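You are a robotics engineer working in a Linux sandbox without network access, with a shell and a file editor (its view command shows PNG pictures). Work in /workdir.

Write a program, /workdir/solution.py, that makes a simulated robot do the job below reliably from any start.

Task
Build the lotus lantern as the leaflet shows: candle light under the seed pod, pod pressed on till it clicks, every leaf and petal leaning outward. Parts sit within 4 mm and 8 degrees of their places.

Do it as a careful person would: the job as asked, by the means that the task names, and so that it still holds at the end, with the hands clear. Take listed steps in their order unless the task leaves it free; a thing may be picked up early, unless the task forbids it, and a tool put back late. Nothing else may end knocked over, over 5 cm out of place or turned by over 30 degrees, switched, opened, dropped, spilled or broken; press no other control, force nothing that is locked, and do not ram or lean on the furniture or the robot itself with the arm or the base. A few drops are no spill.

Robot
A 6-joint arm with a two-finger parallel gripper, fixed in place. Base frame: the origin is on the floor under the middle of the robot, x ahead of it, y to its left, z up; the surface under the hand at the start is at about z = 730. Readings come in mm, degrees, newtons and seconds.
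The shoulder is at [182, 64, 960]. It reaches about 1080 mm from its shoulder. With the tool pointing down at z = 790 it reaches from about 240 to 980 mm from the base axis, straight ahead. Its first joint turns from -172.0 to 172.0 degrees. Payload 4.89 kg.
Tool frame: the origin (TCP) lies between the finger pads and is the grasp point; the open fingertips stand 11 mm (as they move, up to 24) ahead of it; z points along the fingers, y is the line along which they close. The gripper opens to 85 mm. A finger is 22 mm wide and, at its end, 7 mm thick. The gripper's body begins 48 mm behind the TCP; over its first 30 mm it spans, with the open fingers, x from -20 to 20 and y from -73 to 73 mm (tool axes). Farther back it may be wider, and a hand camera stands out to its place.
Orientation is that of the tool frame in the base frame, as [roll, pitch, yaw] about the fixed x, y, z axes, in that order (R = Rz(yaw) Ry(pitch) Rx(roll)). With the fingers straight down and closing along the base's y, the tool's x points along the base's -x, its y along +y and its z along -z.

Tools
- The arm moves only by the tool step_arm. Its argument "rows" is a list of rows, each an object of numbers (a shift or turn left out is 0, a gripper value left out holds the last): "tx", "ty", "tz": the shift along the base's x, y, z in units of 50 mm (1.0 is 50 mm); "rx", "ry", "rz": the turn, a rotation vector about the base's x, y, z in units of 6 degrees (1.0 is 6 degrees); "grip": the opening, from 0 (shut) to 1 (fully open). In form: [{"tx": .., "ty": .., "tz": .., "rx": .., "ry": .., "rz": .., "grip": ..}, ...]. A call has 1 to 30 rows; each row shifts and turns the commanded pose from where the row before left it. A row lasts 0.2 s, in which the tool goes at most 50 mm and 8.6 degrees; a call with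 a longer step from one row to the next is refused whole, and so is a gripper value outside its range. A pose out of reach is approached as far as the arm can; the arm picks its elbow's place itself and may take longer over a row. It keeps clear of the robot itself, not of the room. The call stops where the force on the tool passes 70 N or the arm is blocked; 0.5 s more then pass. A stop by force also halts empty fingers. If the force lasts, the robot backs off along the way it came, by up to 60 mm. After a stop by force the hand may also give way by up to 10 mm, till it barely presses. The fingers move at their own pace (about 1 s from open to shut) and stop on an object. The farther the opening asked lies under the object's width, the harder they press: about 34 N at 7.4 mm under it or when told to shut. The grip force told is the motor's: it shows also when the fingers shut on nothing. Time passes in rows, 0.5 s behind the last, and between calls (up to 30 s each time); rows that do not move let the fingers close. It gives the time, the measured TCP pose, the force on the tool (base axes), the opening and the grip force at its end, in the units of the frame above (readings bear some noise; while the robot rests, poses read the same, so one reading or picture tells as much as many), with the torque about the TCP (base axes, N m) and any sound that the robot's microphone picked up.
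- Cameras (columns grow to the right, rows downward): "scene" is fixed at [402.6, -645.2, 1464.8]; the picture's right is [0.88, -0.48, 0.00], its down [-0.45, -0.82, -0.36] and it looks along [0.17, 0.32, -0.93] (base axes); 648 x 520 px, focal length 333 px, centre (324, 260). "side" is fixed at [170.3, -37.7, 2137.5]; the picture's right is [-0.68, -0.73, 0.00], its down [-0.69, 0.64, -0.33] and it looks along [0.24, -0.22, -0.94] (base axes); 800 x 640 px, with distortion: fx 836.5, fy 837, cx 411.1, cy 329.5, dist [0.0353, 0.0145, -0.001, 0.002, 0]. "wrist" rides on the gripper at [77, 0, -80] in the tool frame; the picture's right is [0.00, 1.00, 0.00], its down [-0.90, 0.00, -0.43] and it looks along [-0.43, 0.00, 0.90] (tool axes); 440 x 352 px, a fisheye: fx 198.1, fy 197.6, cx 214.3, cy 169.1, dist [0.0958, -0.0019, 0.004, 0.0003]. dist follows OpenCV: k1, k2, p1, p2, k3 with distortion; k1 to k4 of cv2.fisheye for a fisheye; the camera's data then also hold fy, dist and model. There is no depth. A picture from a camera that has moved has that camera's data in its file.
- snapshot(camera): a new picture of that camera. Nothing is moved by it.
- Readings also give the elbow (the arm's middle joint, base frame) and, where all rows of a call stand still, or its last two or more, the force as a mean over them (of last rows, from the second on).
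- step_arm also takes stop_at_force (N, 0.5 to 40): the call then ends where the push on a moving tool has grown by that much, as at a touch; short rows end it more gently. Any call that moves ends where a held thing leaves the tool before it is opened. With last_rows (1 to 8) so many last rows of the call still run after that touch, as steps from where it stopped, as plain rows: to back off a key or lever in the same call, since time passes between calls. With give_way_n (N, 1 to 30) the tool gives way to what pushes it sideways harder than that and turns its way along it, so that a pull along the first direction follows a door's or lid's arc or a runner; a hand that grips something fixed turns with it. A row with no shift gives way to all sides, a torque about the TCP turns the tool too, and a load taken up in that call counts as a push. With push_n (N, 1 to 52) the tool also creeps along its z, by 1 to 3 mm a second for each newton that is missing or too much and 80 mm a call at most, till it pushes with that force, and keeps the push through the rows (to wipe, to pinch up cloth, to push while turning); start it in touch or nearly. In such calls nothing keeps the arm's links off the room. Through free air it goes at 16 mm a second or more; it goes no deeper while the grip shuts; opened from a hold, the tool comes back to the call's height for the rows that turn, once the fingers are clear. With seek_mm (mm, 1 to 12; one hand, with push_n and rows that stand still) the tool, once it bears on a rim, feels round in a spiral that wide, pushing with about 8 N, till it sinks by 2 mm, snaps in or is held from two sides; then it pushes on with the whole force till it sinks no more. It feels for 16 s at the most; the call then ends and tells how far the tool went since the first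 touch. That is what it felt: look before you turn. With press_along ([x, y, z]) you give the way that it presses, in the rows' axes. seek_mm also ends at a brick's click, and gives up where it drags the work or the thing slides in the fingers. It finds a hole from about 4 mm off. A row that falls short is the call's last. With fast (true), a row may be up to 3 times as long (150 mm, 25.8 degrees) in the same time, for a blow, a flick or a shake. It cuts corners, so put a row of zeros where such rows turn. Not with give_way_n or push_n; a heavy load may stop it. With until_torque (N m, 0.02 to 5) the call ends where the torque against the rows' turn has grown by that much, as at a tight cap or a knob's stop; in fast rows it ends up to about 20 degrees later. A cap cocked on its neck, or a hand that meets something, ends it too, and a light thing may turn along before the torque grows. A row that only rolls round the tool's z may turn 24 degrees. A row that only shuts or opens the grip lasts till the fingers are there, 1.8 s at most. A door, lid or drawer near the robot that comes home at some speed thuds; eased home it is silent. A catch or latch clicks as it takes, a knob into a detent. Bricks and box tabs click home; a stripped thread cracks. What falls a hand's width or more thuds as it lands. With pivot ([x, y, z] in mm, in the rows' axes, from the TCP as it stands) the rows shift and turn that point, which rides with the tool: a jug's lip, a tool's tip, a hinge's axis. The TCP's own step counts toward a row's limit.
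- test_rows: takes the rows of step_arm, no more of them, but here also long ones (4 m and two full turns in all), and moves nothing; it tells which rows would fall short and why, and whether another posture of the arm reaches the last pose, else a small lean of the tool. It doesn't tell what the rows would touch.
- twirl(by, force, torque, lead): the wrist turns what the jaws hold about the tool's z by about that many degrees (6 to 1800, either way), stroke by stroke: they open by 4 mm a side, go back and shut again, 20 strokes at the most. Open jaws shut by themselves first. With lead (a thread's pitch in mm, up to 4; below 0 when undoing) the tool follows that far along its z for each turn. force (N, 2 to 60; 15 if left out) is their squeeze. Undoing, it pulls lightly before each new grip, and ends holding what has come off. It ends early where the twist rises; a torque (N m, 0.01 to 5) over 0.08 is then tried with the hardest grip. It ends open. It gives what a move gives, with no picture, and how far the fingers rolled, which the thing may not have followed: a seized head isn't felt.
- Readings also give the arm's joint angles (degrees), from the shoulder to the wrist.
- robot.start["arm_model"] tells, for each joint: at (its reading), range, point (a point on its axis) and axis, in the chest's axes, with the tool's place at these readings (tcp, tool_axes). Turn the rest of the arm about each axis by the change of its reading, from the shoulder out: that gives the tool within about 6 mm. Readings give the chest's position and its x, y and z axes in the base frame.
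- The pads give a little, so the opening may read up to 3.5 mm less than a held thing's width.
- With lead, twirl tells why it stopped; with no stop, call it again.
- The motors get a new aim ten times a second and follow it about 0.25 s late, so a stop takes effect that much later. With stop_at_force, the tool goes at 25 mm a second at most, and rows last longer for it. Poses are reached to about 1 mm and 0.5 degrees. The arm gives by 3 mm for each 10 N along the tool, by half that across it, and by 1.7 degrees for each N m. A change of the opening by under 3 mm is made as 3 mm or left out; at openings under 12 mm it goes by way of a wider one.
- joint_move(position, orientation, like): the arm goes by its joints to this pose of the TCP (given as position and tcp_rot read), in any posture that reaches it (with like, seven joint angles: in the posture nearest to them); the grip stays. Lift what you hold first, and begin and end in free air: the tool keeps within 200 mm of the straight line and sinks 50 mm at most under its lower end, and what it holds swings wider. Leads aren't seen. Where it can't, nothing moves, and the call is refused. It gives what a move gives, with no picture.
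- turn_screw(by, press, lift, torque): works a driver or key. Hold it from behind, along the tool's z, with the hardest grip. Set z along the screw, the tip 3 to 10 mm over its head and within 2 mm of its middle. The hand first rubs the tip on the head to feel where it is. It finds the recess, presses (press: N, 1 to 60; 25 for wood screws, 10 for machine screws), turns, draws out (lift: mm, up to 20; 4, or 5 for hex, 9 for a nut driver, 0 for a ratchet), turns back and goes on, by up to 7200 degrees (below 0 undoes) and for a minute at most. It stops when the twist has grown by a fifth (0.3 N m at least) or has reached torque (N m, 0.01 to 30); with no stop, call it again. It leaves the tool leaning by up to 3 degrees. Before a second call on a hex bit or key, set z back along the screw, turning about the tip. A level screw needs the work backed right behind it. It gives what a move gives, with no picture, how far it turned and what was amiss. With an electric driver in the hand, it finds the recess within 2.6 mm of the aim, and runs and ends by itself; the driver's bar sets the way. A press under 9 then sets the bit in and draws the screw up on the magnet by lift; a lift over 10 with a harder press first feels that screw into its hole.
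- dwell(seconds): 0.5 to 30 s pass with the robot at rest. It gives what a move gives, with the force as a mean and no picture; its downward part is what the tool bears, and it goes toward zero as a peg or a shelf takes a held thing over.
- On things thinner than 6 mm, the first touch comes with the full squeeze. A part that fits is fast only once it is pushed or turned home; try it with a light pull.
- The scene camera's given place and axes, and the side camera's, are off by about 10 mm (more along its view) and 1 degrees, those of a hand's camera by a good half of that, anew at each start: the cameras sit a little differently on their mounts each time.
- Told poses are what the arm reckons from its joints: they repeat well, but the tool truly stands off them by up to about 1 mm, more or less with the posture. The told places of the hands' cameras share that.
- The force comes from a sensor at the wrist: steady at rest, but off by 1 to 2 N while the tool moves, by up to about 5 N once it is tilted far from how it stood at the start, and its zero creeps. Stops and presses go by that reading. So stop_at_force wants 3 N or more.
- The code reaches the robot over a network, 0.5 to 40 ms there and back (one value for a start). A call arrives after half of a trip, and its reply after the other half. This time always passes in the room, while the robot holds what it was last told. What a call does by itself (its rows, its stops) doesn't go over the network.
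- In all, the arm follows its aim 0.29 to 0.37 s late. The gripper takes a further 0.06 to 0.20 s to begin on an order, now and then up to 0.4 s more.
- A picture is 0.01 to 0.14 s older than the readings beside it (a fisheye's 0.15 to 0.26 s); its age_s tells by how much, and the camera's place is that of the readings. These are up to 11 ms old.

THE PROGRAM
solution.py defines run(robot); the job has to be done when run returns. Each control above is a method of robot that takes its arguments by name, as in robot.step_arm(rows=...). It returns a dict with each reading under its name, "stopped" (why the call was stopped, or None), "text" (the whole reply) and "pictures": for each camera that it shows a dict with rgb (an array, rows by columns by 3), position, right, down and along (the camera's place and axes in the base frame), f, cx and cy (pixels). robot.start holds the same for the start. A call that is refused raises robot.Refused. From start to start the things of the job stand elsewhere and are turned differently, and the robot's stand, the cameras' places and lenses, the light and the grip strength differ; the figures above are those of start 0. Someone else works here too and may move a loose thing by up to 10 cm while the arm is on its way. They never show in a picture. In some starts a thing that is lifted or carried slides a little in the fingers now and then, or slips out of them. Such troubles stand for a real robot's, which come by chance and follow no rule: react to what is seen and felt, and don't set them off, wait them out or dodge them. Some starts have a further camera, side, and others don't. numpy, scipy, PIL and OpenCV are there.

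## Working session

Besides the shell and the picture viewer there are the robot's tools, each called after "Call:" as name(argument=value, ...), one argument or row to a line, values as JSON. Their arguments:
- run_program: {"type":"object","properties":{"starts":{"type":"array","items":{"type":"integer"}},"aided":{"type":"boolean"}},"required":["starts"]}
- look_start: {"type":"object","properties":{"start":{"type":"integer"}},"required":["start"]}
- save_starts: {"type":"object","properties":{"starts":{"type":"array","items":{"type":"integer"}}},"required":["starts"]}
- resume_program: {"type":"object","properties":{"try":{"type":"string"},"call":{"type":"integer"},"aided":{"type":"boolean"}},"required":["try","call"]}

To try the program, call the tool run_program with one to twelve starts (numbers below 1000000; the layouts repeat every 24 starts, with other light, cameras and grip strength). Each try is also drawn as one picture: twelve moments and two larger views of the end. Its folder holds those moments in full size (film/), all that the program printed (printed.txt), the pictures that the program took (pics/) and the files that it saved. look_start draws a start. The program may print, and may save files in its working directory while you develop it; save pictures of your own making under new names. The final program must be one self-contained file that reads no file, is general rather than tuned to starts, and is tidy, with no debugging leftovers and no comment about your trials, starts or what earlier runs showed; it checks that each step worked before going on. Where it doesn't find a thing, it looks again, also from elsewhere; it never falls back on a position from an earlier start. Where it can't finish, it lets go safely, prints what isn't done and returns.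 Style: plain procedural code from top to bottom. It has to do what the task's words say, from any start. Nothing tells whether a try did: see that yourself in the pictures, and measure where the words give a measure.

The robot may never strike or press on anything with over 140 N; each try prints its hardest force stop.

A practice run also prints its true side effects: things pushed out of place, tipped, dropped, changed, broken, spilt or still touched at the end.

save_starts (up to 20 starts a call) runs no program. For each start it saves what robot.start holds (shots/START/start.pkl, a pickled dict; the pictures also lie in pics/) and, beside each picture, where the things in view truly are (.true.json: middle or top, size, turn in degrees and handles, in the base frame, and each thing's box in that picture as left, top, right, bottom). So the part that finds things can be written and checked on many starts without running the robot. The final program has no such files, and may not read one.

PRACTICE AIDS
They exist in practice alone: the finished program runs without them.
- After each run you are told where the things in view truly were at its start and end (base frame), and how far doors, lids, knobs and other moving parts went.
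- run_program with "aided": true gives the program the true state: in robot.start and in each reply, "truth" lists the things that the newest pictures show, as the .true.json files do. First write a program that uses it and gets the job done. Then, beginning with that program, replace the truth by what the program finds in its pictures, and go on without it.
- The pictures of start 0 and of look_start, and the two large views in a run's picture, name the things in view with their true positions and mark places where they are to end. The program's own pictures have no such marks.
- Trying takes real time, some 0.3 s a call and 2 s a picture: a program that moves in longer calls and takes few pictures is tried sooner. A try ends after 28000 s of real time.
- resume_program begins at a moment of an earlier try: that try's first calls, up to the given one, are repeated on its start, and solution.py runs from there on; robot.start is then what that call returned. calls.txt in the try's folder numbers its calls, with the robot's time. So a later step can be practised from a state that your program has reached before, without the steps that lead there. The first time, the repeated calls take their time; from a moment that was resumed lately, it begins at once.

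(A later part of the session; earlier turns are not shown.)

View /workdir/v/a.png

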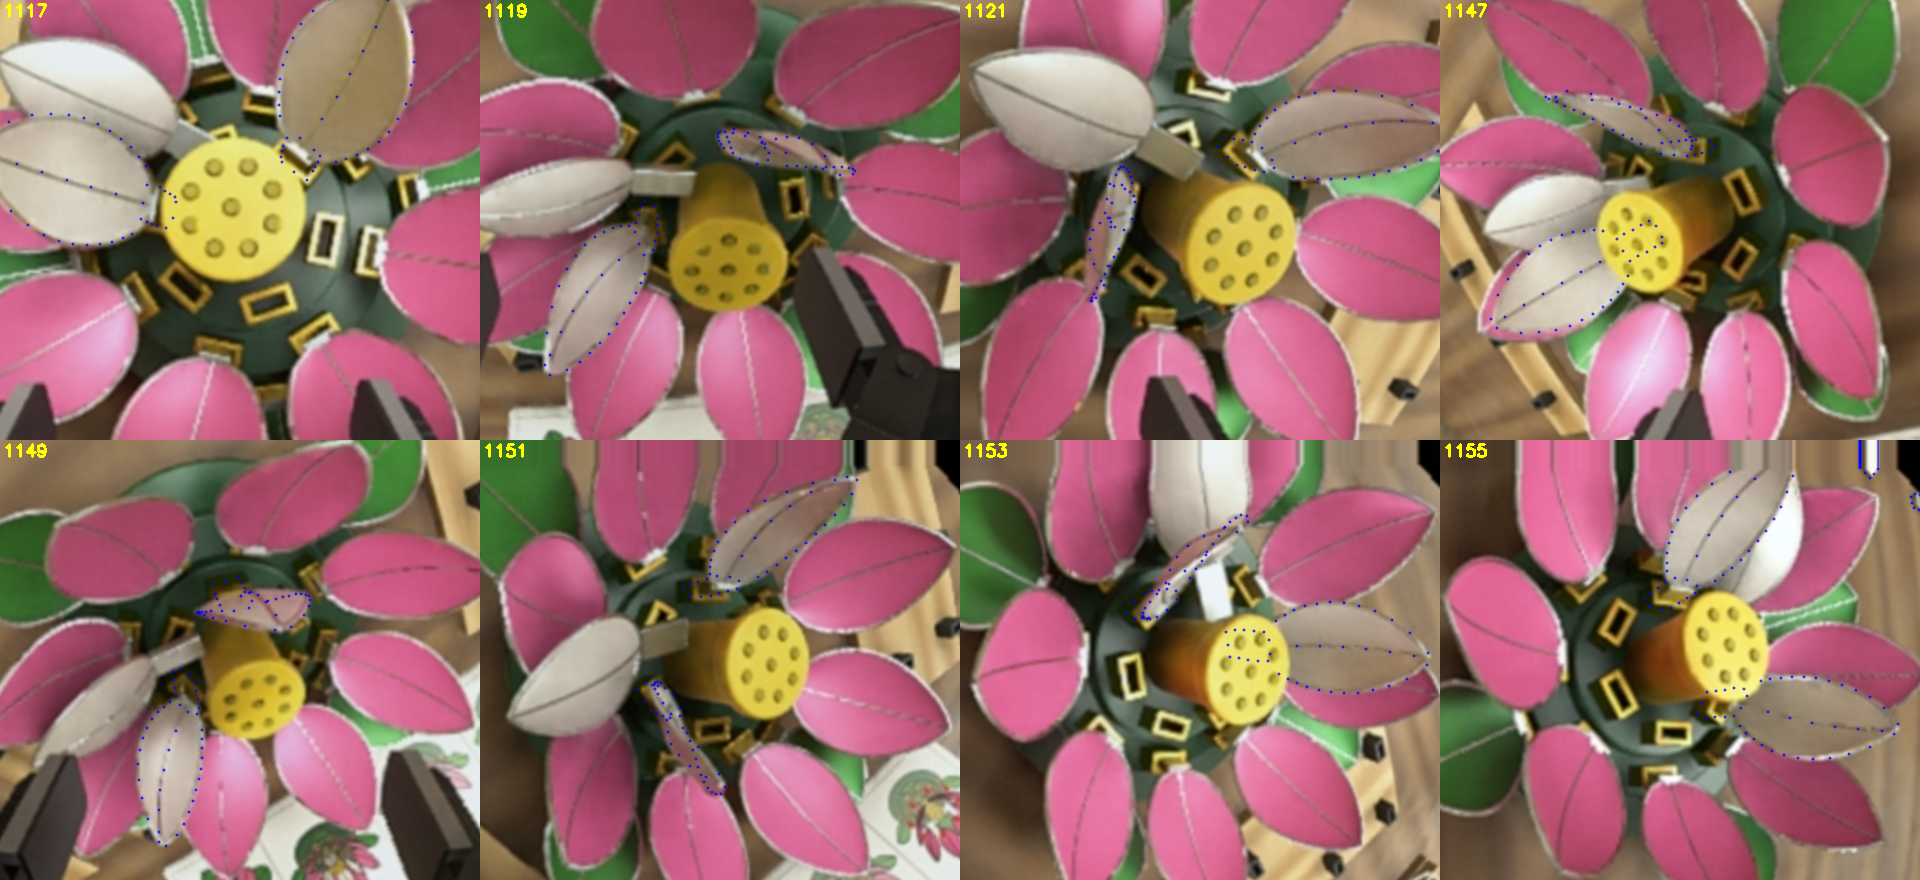

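```bash
cd /workdir && wc -l src/*.py dev/*.py && cat src/a_geometry.py src/b_arm.py src/c_shapes.py
```

```text
   105 src/a_geometry.py
    95 src/b_arm.py
   184 src/c_shapes.py
   160 src/d_vision.py
   321 src/e_find.py
   396 src/f_plan.py
   269 src/g_look.py
   340 src/h_work.py
    77 dev/base.py
    17 dev/brief.py
    23 dev/e1.py
    33 dev/e2.py
    78 dev/e3.py
    84 dev/e4.py
    33 dev/e5.py
    16 dev/e6.py
     5 dev/ed.py
    49 dev/fitlib.py
     9 dev/hand.py
    86 dev/hooks.py
    90 dev/lab.py
    13 dev/sheet.py
    10 dev/show.py
    15 dev/t1.py
    21 dev/t10.py
    24 dev/t11.py
     8 dev/t12.py
     8 dev/t13.py
     9 dev/t14.py
    15 dev/t15.py
    44 dev/t16.py
     8 dev/t17.py
    24 dev/t18.py
    10 dev/t19.py
    67 dev/t2.py
    29 dev/t20.py
    15 dev/t21.py
    15 dev/t22.py
    26 dev/t23.py
    15 dev/t24.py
    11 dev/t25.py
    18 dev/t26.py
    16 dev/t27.py
     7 dev/t28.py
     4 dev/t29.py
     4 dev/t3.py
    18 dev/t30.py
    15 dev/t31.py
    11 dev/t32.py
    12 dev/t33.py
    10 dev/t34.py
    12 dev/t35.py
    86 dev/t4.py
    13 dev/t5.py
    30 dev/t6.py
    20 dev/t7.py
    25 dev/t8.py
     9 dev/t9.py
    14 dev/xcommon.py
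  3181 total
"""Builds the lotus lantern: candle light, seed pod, four leaves, eight pink and six white petals.

Lengths are mm, angles degrees, forces N. A pose is a 4 x 4 matrix in the robot's base frame.
"""
import cv2
import numpy as np
from scipy.interpolate import CubicSpline
from scipy.spatial import Delaunay, cKDTree
from scipy.spatial.transform import Rotation

UP = np.array([0.0, 0.0, 1.0])


# ---------------------------------------------------------------- poses

def shift(x=0.0, y=0.0, z=0.0):
    pose = np.eye(4)
    pose[:3, 3] = x, y, z
    return pose


def turn(x=0.0, y=0.0, z=0.0):
    """The turn about a rotation vector."""
    pose = np.eye(4)
    pose[:3, :3] = cv2.Rodrigues(np.radians([float(x), float(y), float(z)]))[0]
    return pose


def inverse(pose):
    return np.linalg.inv(pose)


def apply(pose, points):
    return np.asarray(points, float) @ pose[:3, :3].T + pose[:3, 3]


def unit(vectors):
    return vectors / (np.linalg.norm(vectors, axis=-1, keepdims=True) + 1e-12)


def heading(vector):
    return np.degrees(np.arctan2(vector[1], vector[0]))


def turn_between(a, b):
    return np.degrees(cv2.Rodrigues(b[:3, :3] @ a[:3, :3].T)[0][:, 0])


def about(point, motion):
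    """The motion, with its turn made about a point."""
    return shift(*point) @ motion @ shift(*-np.asarray(point, float))


def gap(a, b, points):
    """How far apart two poses put the same points, at the most."""
    return np.linalg.norm(apply(a, points) - apply(b, points), axis=-1).max()


def circle(radius, z, count):
    angle = np.arange(count) * 2 * np.pi / count
    return np.c_[radius * np.cos(angle), radius * np.sin(angle), np.full(count, float(z))]


def grid(*axes):
    return np.stack(np.meshgrid(*axes, indexing="ij"), -1).reshape(-1, len(axes)).astype(float)


# ---------------------------------------------------------------- cameras

def make_view(picture):
    """A picture with its camera's pose; the camera's x is right, y down and z along the view."""
    pose = shift(*picture["position"])
    pose[:3, :3] = Rotation.from_matrix(np.c_[picture["right"], picture["down"], picture["along"]]).as_matrix()
    return {"rgb": np.asarray(picture["rgb"]), "pose": pose, "dist": picture.get("dist"),
            "fisheye": picture.get("model") == "fisheye",
            "focal": (float(picture["f"]), float(picture.get("fy", picture["f"]))),
            "centre": (float(picture["cx"]), float(picture["cy"]))}


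def project(view, points, pose=None):
    """Pixels (column, row) of points in the base frame."""
    pose = (view["pose"] if pose is None else pose).astype(points.dtype)
    x, y, depth = pose[:3, :3].T @ (points.reshape(-1, 3).T - pose[:3, 3:])
    radius, k = np.sqrt(x * x + y * y) + 1e-6, view["dist"]
    if view["fisheye"]:
        angle = np.arctan2(radius, depth)
        a2 = angle * angle
        scale = angle * (1 + a2 * (k[0] + a2 * (k[1] + a2 * (k[2] + a2 * k[3])))) / radius
    else:
        scale = 1 / np.maximum(depth, 1.0)
        if k is not None:
            r2 = np.minimum((radius * scale) ** 2, 2.0)
            scale = scale * (1 + r2 * (k[0] + r2 * (k[1] + r2 * k[4])))
    pixels = [flat * scale * focal + centre for flat, focal, centre in zip((x, y), view["focal"], view["centre"])]
    return np.stack(pixels, -1).reshape(points.shape[:-1] + (2,))


def sample(image, pixels):
    """The image's values at pixels, zero outside it."""
    flat = np.clip(pixels.reshape(-1, 2), -9, 9999).astype(np.float32)
    count = len(flat)
    padded = np.zeros((-(-count // 512) * 512 or 512, 2), np.float32)
    padded[:count] = flat
    values = cv2.remap(image, padded.reshape(-1, 512, 2), None, cv2.INTER_LINEAR)
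    return values.reshape((-1,) + image.shape[2:])[:count].reshape(pixels.shape[:-1] + image.shape[2:])


# ---------------------------------------------------------------- arm

AXIS = np.array([60.0, 0.0, 960.0])  # where the axes of the first two joints meet
UPPER_ARM, FOREARM, SIDESTEP, WRIST, HAND = 425.0, 392.2, 134.0, 100.0, 242.0
JOINT_LOW = np.array([-165.0, -60.0, 6.0, -60.0, 20.0, -177.0])
JOINT_HIGH = np.array([165.0, 105.0, 150.0, 195.0, 160.0, 177.0])


def posture(tools):
    """For tool poses: the joint angles, their least room to the limits, and the bends of the arm."""
    along, centre = tools[..., :3, 2], tools[..., :3, 3] - HAND * tools[..., :3, 2] - AXIS
    spread = np.hypot(centre[..., 0], centre[..., 1])
    q1 = np.arctan2(centre[..., 1], centre[..., 0]) - np.arcsin(SIDESTEP / np.maximum(spread, SIDESTEP))
    out = np.stack([np.cos(q1), np.sin(q1), 0 * q1], -1)
    side = np.cross(UP, out)
    link = unit(np.cross(along, side))
    wrist = centre - WRIST * link
    far, high = (wrist * out).sum(-1), wrist[..., 2]
    q3 = np.arccos(np.clip((far ** 2 + high ** 2 - UPPER_ARM ** 2 - FOREARM ** 2) / (2 * UPPER_ARM * FOREARM), -1, 1))
    q2 = np.arctan2(far, high) - np.arctan2(FOREARM * np.sin(q3), UPPER_ARM + FOREARM * np.cos(q3))
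    q4 = q2 + q3 + np.arctan2(link[..., 2], (link * out).sum(-1))
    q5 = np.arccos(np.clip((along * side).sum(-1), -1, 1))
    q6 = np.arctan2((link * tools[..., :3, 1]).sum(-1), -(link * tools[..., :3, 0]).sum(-1))
    angles = np.degrees(np.stack([q1, q2, q3, q4, q5, q6], -1))
    room = np.minimum(np.minimum(angles - JOINT_LOW, JOINT_HIGH - angles).min(-1), (spread - 230) / 5)
    room = room - np.maximum(np.hypot(far, high) - UPPER_ARM - FOREARM, 0)
    elbow = UPPER_ARM * (out * np.sin(q2)[..., None] + UP * np.cos(q2)[..., None])
    return angles, room, np.stack([elbow, wrist - SIDESTEP * side, wrist, centre], -2) + AXIS


def take_reading(job, reply):
    tool = shift(*reply["position"])
    tool[:3, :3] = Rotation.from_euler("xyz", reply["tcp_rot"], degrees=True).as_matrix()
    job.update(tool=tool, width=reply["gripper_width"], text=reply.get("text", ""),
               force=np.array(reply.get("mean force", reply["contact_force"]), float))


def send(job, poses, opening=None, rest=0, **options):
    """Moves through the poses, a row each. Tells whether all rows were carried out."""
    poses = list(poses)
    poses += [poses[-1] if poses else job["aim"]] * rest
    for first in range(0, len(poses), 30):
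        rows = []
        for pose in poses[first:first + 30]:
            step = np.r_[(pose[:3, 3] - job["aim"][:3, 3]) / 50, turn_between(job["aim"], pose) / 6]
            rows.append(dict(zip(("tx", "ty", "tz", "rx", "ry", "rz"), np.round(step, 6).tolist())))
            job["aim"] = pose
        if opening is not None:
            rows[0]["grip"] = float(np.clip(opening / 85, 0, 1))
        reply = job["robot"].step_arm(rows=rows, **options)
        take_reading(job, reply)
        if reply["stopped"] or "out of reach" in reply["text"] or gap(job["aim"], job["tool"], circle(50, 0, 3)) > 25:
            job["aim"] = job["tool"]
            return False
    return True


def line(start, goal, step=30.0, swing=7.5):
    """Poses along the straight way to the goal."""
    way, twist = goal[:3, 3] - start[:3, 3], turn_between(start, goal)
    count = int(max(1, np.ceil(np.linalg.norm(way) / step), np.ceil(np.linalg.norm(twist) / swing)))
    return [shift(*way * k / count) @ about(start[:3, 3], turn(*twist * k / count)) @ start
            for k in range(1, count + 1)]


def sweep(start, goal, bow):
    """Poses along a way that bows to one side; the hand spins the way round that the wrist's last joint allows."""
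    ends = []
    for pose in (start, goal):
        axis = np.cross(-UP, pose[:3, 2])
        lean = unit(axis) * np.degrees(np.arctan2(np.linalg.norm(axis), -pose[2, 2]))
        facing = heading((turn(*-lean) @ pose)[:3, 0])
        angles = posture(pose)[0]
        facing += 360 * np.round((angles[0] + 180 - angles[5] - facing) / 360)
        ends.append(np.r_[pose[:3, 3], lean, facing])
    change = ends[1] - ends[0]
    count = int(max(1, np.ceil(np.linalg.norm(change[:3]) * np.hypot(1, np.pi * bow) / 46),
                    np.ceil(np.linalg.norm(change[3:]) / 8.2)))
    while True:
        values = np.linspace(*ends, count + 1)
        values[:, :3] += np.outer(bow * np.sin(np.linspace(0, np.pi, count + 1)), np.cross(UP, change[:3]))
        poses = [shift(*v[:3]) @ turn(*v[3:6]) @ turn(z=v[6]) @ turn(x=180) for v in values]
        if max(np.linalg.norm(turn_between(a, b)) for a, b in zip(poses, poses[1:])) < 8.5:
            return np.array(poses)
        count += 1


def move(job, goal, step=30.0, **options):
    return send(job, line(job["aim"], goal, step), **options)


def set_grip(job, opening):
    return send(job, [], opening=opening, rest=1)


# ---------------------------------------------------------------- shapes

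TABLE = 729.7
SOCKET_DEPTH = 14.0
RING_TOP = 50.0  # the height of the ring in the base's middle; the candle goes into it and the pod over it
DEPTHS = {"candle": 10.0, "pod": 12.0, "green": SOCKET_DEPTH, "pink": SOCKET_DEPTH, "white": SOCKET_DEPTH}
SAG = 3.0  # how far a petal tips outward in its socket
# The base's rings of sockets: count, radius, heading of the first, height of their mouths.
RINGS = {"green": (4, 78.0, 22.5, 30.0), "pink": (8, 56.0, 0.0, 42.0), "white": (6, 34.0, 30.0, 54.0)}
COUNTS = {"candle": 1, "pod": 1, "green": 4, "pink": 8, "white": 6}  # in the leaflet's order
TAB = (2.35, 6.85, 26.0)  # half its thickness, half its width, its length
WIRE = 0.8  # the radius of the wire round a blade
LEAFLET_HALF_WIDTH, LEAFLET_LENGTH, LEAFLET_LEAN = 211.0, 305.0, 30.0
TIERS = ((89.0, 16.0), (68.0, 28.0), (46.0, 40.0))


def finger_tip(width):
    """How far the fingertips stand ahead of the TCP."""
    return np.sqrt(56.8 ** 2 - (width / 2 - 5.4) ** 2) - 32.0


def hand_pieces(width):
    """One half of the hand as convex pieces: half their breadth along the tool's x, and their y-z outline."""
    y, z = width / 2, finger_tip(width)
    return [(11.0, np.array([(y, z), (y + 7.5, z), (y + 7.5, z - 38), (y, z - 38)])),
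            (10.5, np.array([(y + 7, z - 18), (y + 13, z - 18), (y + 29.5, z - 48), (y + 2, z - 48)])),
            (19.5, np.array([(y + 3, z - 40), (y + 13, z - 42), (24, -82), (5, -76)])),
            (13.5, np.array([(y + 2, z - 45), (y + 27, z - 45), (y + 32, z - 50), (69 + y / 8, -84), (10, -88)])),
            (38.0, np.array([(0, -63), (22, -63), (42, -90), (42, -160), (0, -160)]))]


def corners(piece):
    half, outline = piece
    return np.vstack([np.c_[np.full(len(outline), x), outline] for x in (-half, half)])


def block(low, high, pitch):
    """Points on the faces of a box."""
    points = grid(*[np.linspace(a, b, int(np.ceil((b - a) / pitch)) + 1) for a, b in zip(low, high)])
    return points[(np.isclose(points, low) | np.isclose(points, high)).any(1)]


def drum(radius, low, high, pitch):
    """Points on the side and the top of an upright cylinder."""
    rings = [(radius, z) for z in np.linspace(low, high, int((high - low) / pitch) + 2)]
    rings += [(r, high) for r in np.arange(radius - pitch, 0, -pitch)]
    return np.vstack([circle(r, z, int(2 * np.pi * r / pitch) + 2) for r, z in rings])


def petal_shape(colour, root, lean, length, half_widths, rim_bow, rib_bow, rest_tilt):
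    """A petal in its own frame: the origin at the tab's end, z up the tab, and leaning toward x."""
    blade = shift(root[0], 0, root[1]) @ turn(y=lean)
    half_width = CubicSpline([0, .04, .12, .25, .42, .6, .78, .92, 1], half_widths + [0.3])

    def on_blade(along, across):
        along, across = np.broadcast_arrays(along, across)
        rim = 4 * along * (1 - along) * np.polyval(rim_bow, 2 * along - 1)
        rib = 4 * along * (1 - along) * np.polyval(rib_bow[:3], 2 * along - 1) + rib_bow[3]
        return apply(blade, np.stack([rib + (rim - rib) * across ** 2, across * half_width(along), along * length], -1))

    def curve(along, across):
        points = on_blade(along, across)
        tangents = unit(on_blade(along + 0.001, across) - points)
        outward = points - on_blade(along, across - np.copysign(0.1, across))
        return np.array([points, tangents, unit(np.cross(np.cross(tangents, outward), tangents))])

    fine = np.linspace(0, 1, 201)
    widest = fine[half_width(fine).argmax()]
    steps = np.linspace(0.17, 0.985, 24) ** 1.5
    rim = curve(np.r_[steps, steps], np.repeat([1.0, -1.0], 24))
    sheet = np.vstack([on_blade(along, np.linspace(-1, 1, int(half_width(along) / 1.6) + 2))
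                       for along in np.linspace(0, 1, int(length / 2.8))])
    skin = on_blade(*grid(np.linspace(0.2, 0.8, 4), [-0.5, 0.5]).T)
    tab = block((-TAB[0], -TAB[1], 0), TAB, 30)
    outward = np.repeat([(0, -1, 0), (0, 1, 0), (0, 0, -1)], [6, 6, 4], axis=0)
    face = np.vstack([grid(TAB[:1], [-TAB[1], TAB[1]], np.linspace(2, 20, 6)), grid(TAB[:1], [-4.5, -1.5, 1.5, 4.5], [0])])
    centre = on_blade(widest, 1.0) * (1, 0, 1)
    return {"centre": centre, "grip": centre, "width": 2 * half_width(widest) + 0.2, "rest": turn(y=rest_tilt),
            "overturned": turn(y=-90 - lean), "flip": about(centre, turn(*180 * blade[:3, 2])),
            "rim": rim, "rib": curve(np.linspace(0.12, 0.9, 12), 0.0),
            "tab": np.array([face, np.cross((1, 0, 0), outward), outward]),
            "cloud": np.vstack([sheet, block(tab[0], TAB, 3.6)]), "hulls": [np.vstack([rim[0], sheet[::7]]), tab],
            "pattern": [(colour, 1.0, np.vstack([skin, (rim[0] - 3 * rim[2])[1::3]])),
                        (colour, -0.6, (rim[0] + 2.5 * rim[2])[2::3]),
                        ("edge", 0.5, np.vstack([rim[0][::4], on_blade(np.linspace(0.15, 0.85, 6), 0.0)])),
                        ("edge", -0.3, skin),
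                        ("pale", 0.3, grid([0], [-4, 4], [3, 11, 19])),
                        ("pale", -0.1, np.array([(0, 11, 6), (0, -11, 6), (0, 0, -5)]))]}


def round_shape(colour, body, top, grip_height):
    """A round part that stands on its frame's origin: a body and a top, each by its radius and the height of its end."""
    (radius, height), widest = body, max(body[0], top[0])
    return {"centre": height / 2 * UP, "grip": grip_height * UP, "width": 2 * widest, "rest": np.eye(4),
            "hulls": [np.vstack([circle(r, z, 36) for z in ends]) for r, *ends in ((*body, 0), (*top, height))],
            "cloud": np.vstack([drum(radius, 0, height, 3.0), drum(top[0], height, top[1], 2.7)]),
            "pattern": [(colour, 1.2, np.vstack([circle(0.72 * radius, share * height, 8) for share in (.1, .55, 1)])),
                        (colour, -0.8, np.vstack([circle(radius + 5, -2, 10), circle(widest + 5, grip_height + 6, 10)]))]}


def rack_shape(half_width, first, pitch, count, rows):
    sockets = grid(first + pitch * np.arange(count), rows, [0])
    cloud = [block((-142, -half_width, z), (142, half_width, z), pitch) for z, pitch in ((12, 2.8), (6, 6.0))]
    cloud += [socket + block((-5.7, -10.3, 12), (5.7, 10.3, 26), 3.6) for socket in sockets]
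    border = np.vstack([grid(np.linspace(-.9, .9, 8), [-1, 1], [1]), grid([-1, 1], [-.6, 0, .6], [1])])
    return {"centre": np.zeros(3), "cloud": np.vstack(cloud),
            "pattern": [("dark", 1.0, np.vstack([socket + grid([-3.5, 3.5], [-8, 8], [22]) for socket in sockets])),
                        ("dark", -0.5, np.vstack([socket + grid([-14, 14], [-17, 17], [16]) for socket in sockets])),
                        ("board", 1.0, border * (138, half_width - 4, 12)),
                        ("board", -1.0, border * (147, half_width + 5, 8))]}


def stand_shape():
    """The other kit's stand: two rails with three loose wire hoops on them."""
    def hoops(extra, pitch):
        return np.vstack([circle(r + extra, 32, int(6.3 * r / pitch)) + (x, 0, 0) for x, r in ((-79, 69), (-79, 40), (79, 56))])

    return {"centre": np.zeros(3),
            "cloud": np.vstack([block((-152, -31, 0), (152, 31, 34), 4.0), hoops(4, 2.5) + 2 * UP, hoops(4, 2.5) - 3 * UP]),
            "pattern": [("pale", 1.0, hoops(0, 16)), ("pale", -1.0, np.vstack([hoops(-8, 32), hoops(8, 32)]))]}


def leaflet_shape():
    """A leaflet stands like a tent; its frame lies in the middle of its front edge, with x to the back."""
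    half, face = LEAFLET_HALF_WIDTH, turn(y=LEAFLET_LEAN)
    front = apply(face, block((0, -half, 0), (0, half, LEAFLET_LENGTH), 6.0))
    sides = np.eye(4), shift(2 * front[:, 0].max()) @ turn(z=180)
    margins = [np.vstack([grid([0], np.linspace(-.9, .9, 14) * half, [inset]),
                          grid([0], [inset - half, half - inset], np.linspace(20, 140, 5))]) for inset in (4, 20, -4, -20)]
    return {"centre": np.zeros(3), "cloud": np.vstack([apply(side, front) for side in sides]),
            "hulls": [apply(side @ face, corner + block((0, 0, 0), (0, half / 3, 75), 40)) for side in sides
                      for corner in grid([0], np.arange(-3, 3) * half / 3, [0, 75, 150])],
            "pattern": [("white", 1.0, apply(face, np.vstack(margins[:2]))),
                        ("white", -1.0, apply(face, np.vstack(margins[2:])))]}


def seat(kind, number):
    """The place of a part in the lantern, in the frame of the lantern's base."""
    if kind not in RINGS:
        return shift(z=RING_TOP - DEPTHS[kind])
    count, radius, first, top = RINGS[kind]
    return turn(z=first + 360 * number / count) @ shift(radius, 0, top - SOCKET_DEPTH)


def socket_edges():
    """Points on the edges of the base's golden rims, the way along them and the way out of the gold."""
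    points, outward = [], []
    for kind, ring in RINGS.items():
        for number in range(ring[0]):
            mouth = seat(kind, number) @ shift(z=SOCKET_DEPTH)
            for x, y, sign in ((5.7, 10.25, 1), (2.85, 7.3, -1), (-5.7, -10.25, -1), (-2.85, -7.3, 1)):
                points.append(apply(mouth, [(x, -.6 * y, 0), (x, 0, 0), (x, .6 * y, 0), (-.3 * x, y, 0), (.3 * x, y, 0)]))
                outward.append(sign * mouth[:3, [0, 0, 0, 1, 1]].T)
    for radius, sign in ((15.5, 1), (11.4, -1)):
        points.append(circle(radius, RING_TOP, 24))
        outward.append(circle(sign, 0, 24))
    return np.vstack(points), np.cross(UP, np.vstack(outward)), np.vstack(outward)


def base_cloud():
    tiers = [drum(radius, top - 14, top, 3.6) for radius, top in TIERS] + [drum(15.5, 40, RING_TOP, 3.6)]
    socket = block((-5.7, -10.3, 0), (5.7, 10.3, SOCKET_DEPTH), 3.6)
    return np.vstack(tiers + [apply(seat(kind, k), socket) for kind in RINGS for k in range(RINGS[kind][0])])


SOCKET_EDGES = socket_edges()
SHAPES = {
    "green": petal_shape("green", (-0.75, 26.2), 63.65, 64.84, [5.08, 9.63, 15.8, 22.67, 27.52, 26.96, 20.09, 9.93],
                         [-0.69, -0.4, -1.94], [-0.64, -0.7, 2.48, 1.38], 43.0),
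    "pink": petal_shape("pink", (-1.35, 25.9), 39.08, 85.47, [4.94, 11.09, 18.15, 24.3, 27.26, 25.1, 17.97, 8.77],
                        [-0.88, 0.46, 3.77], [-0.87, -0.93, 7.34, 2.19], 58.0),
    "white": petal_shape("white", (-1.6, 25.5), 18.93, 76.06, [4.91, 9.32, 14.29, 18.62, 20.61, 19.04, 13.79, 6.8],
                         [-0.94, 0.23, 4.93], [0.35, -0.6, 8.07, 1.19], 72.0),
    "candle": round_shape("red", (11.1, 26.0), (2.8, 41.0), 22.0),
    "pod": round_shape("yellow", (18.5, 49.0), (22.3, 56.0), 53.0),
    "base": {"centre": np.zeros(3), "cloud": base_cloud()},
    "leaflet": leaflet_shape(),
    "stand": stand_shape(),
    "pink rack": rack_shape(70, -115, 72.0, 4, [-40, 40]),
    "white rack": rack_shape(28, -122, 49.3, 6, [0]),
    "green rack": rack_shape(30, -116, 70.0, 4, [0]),
}
```

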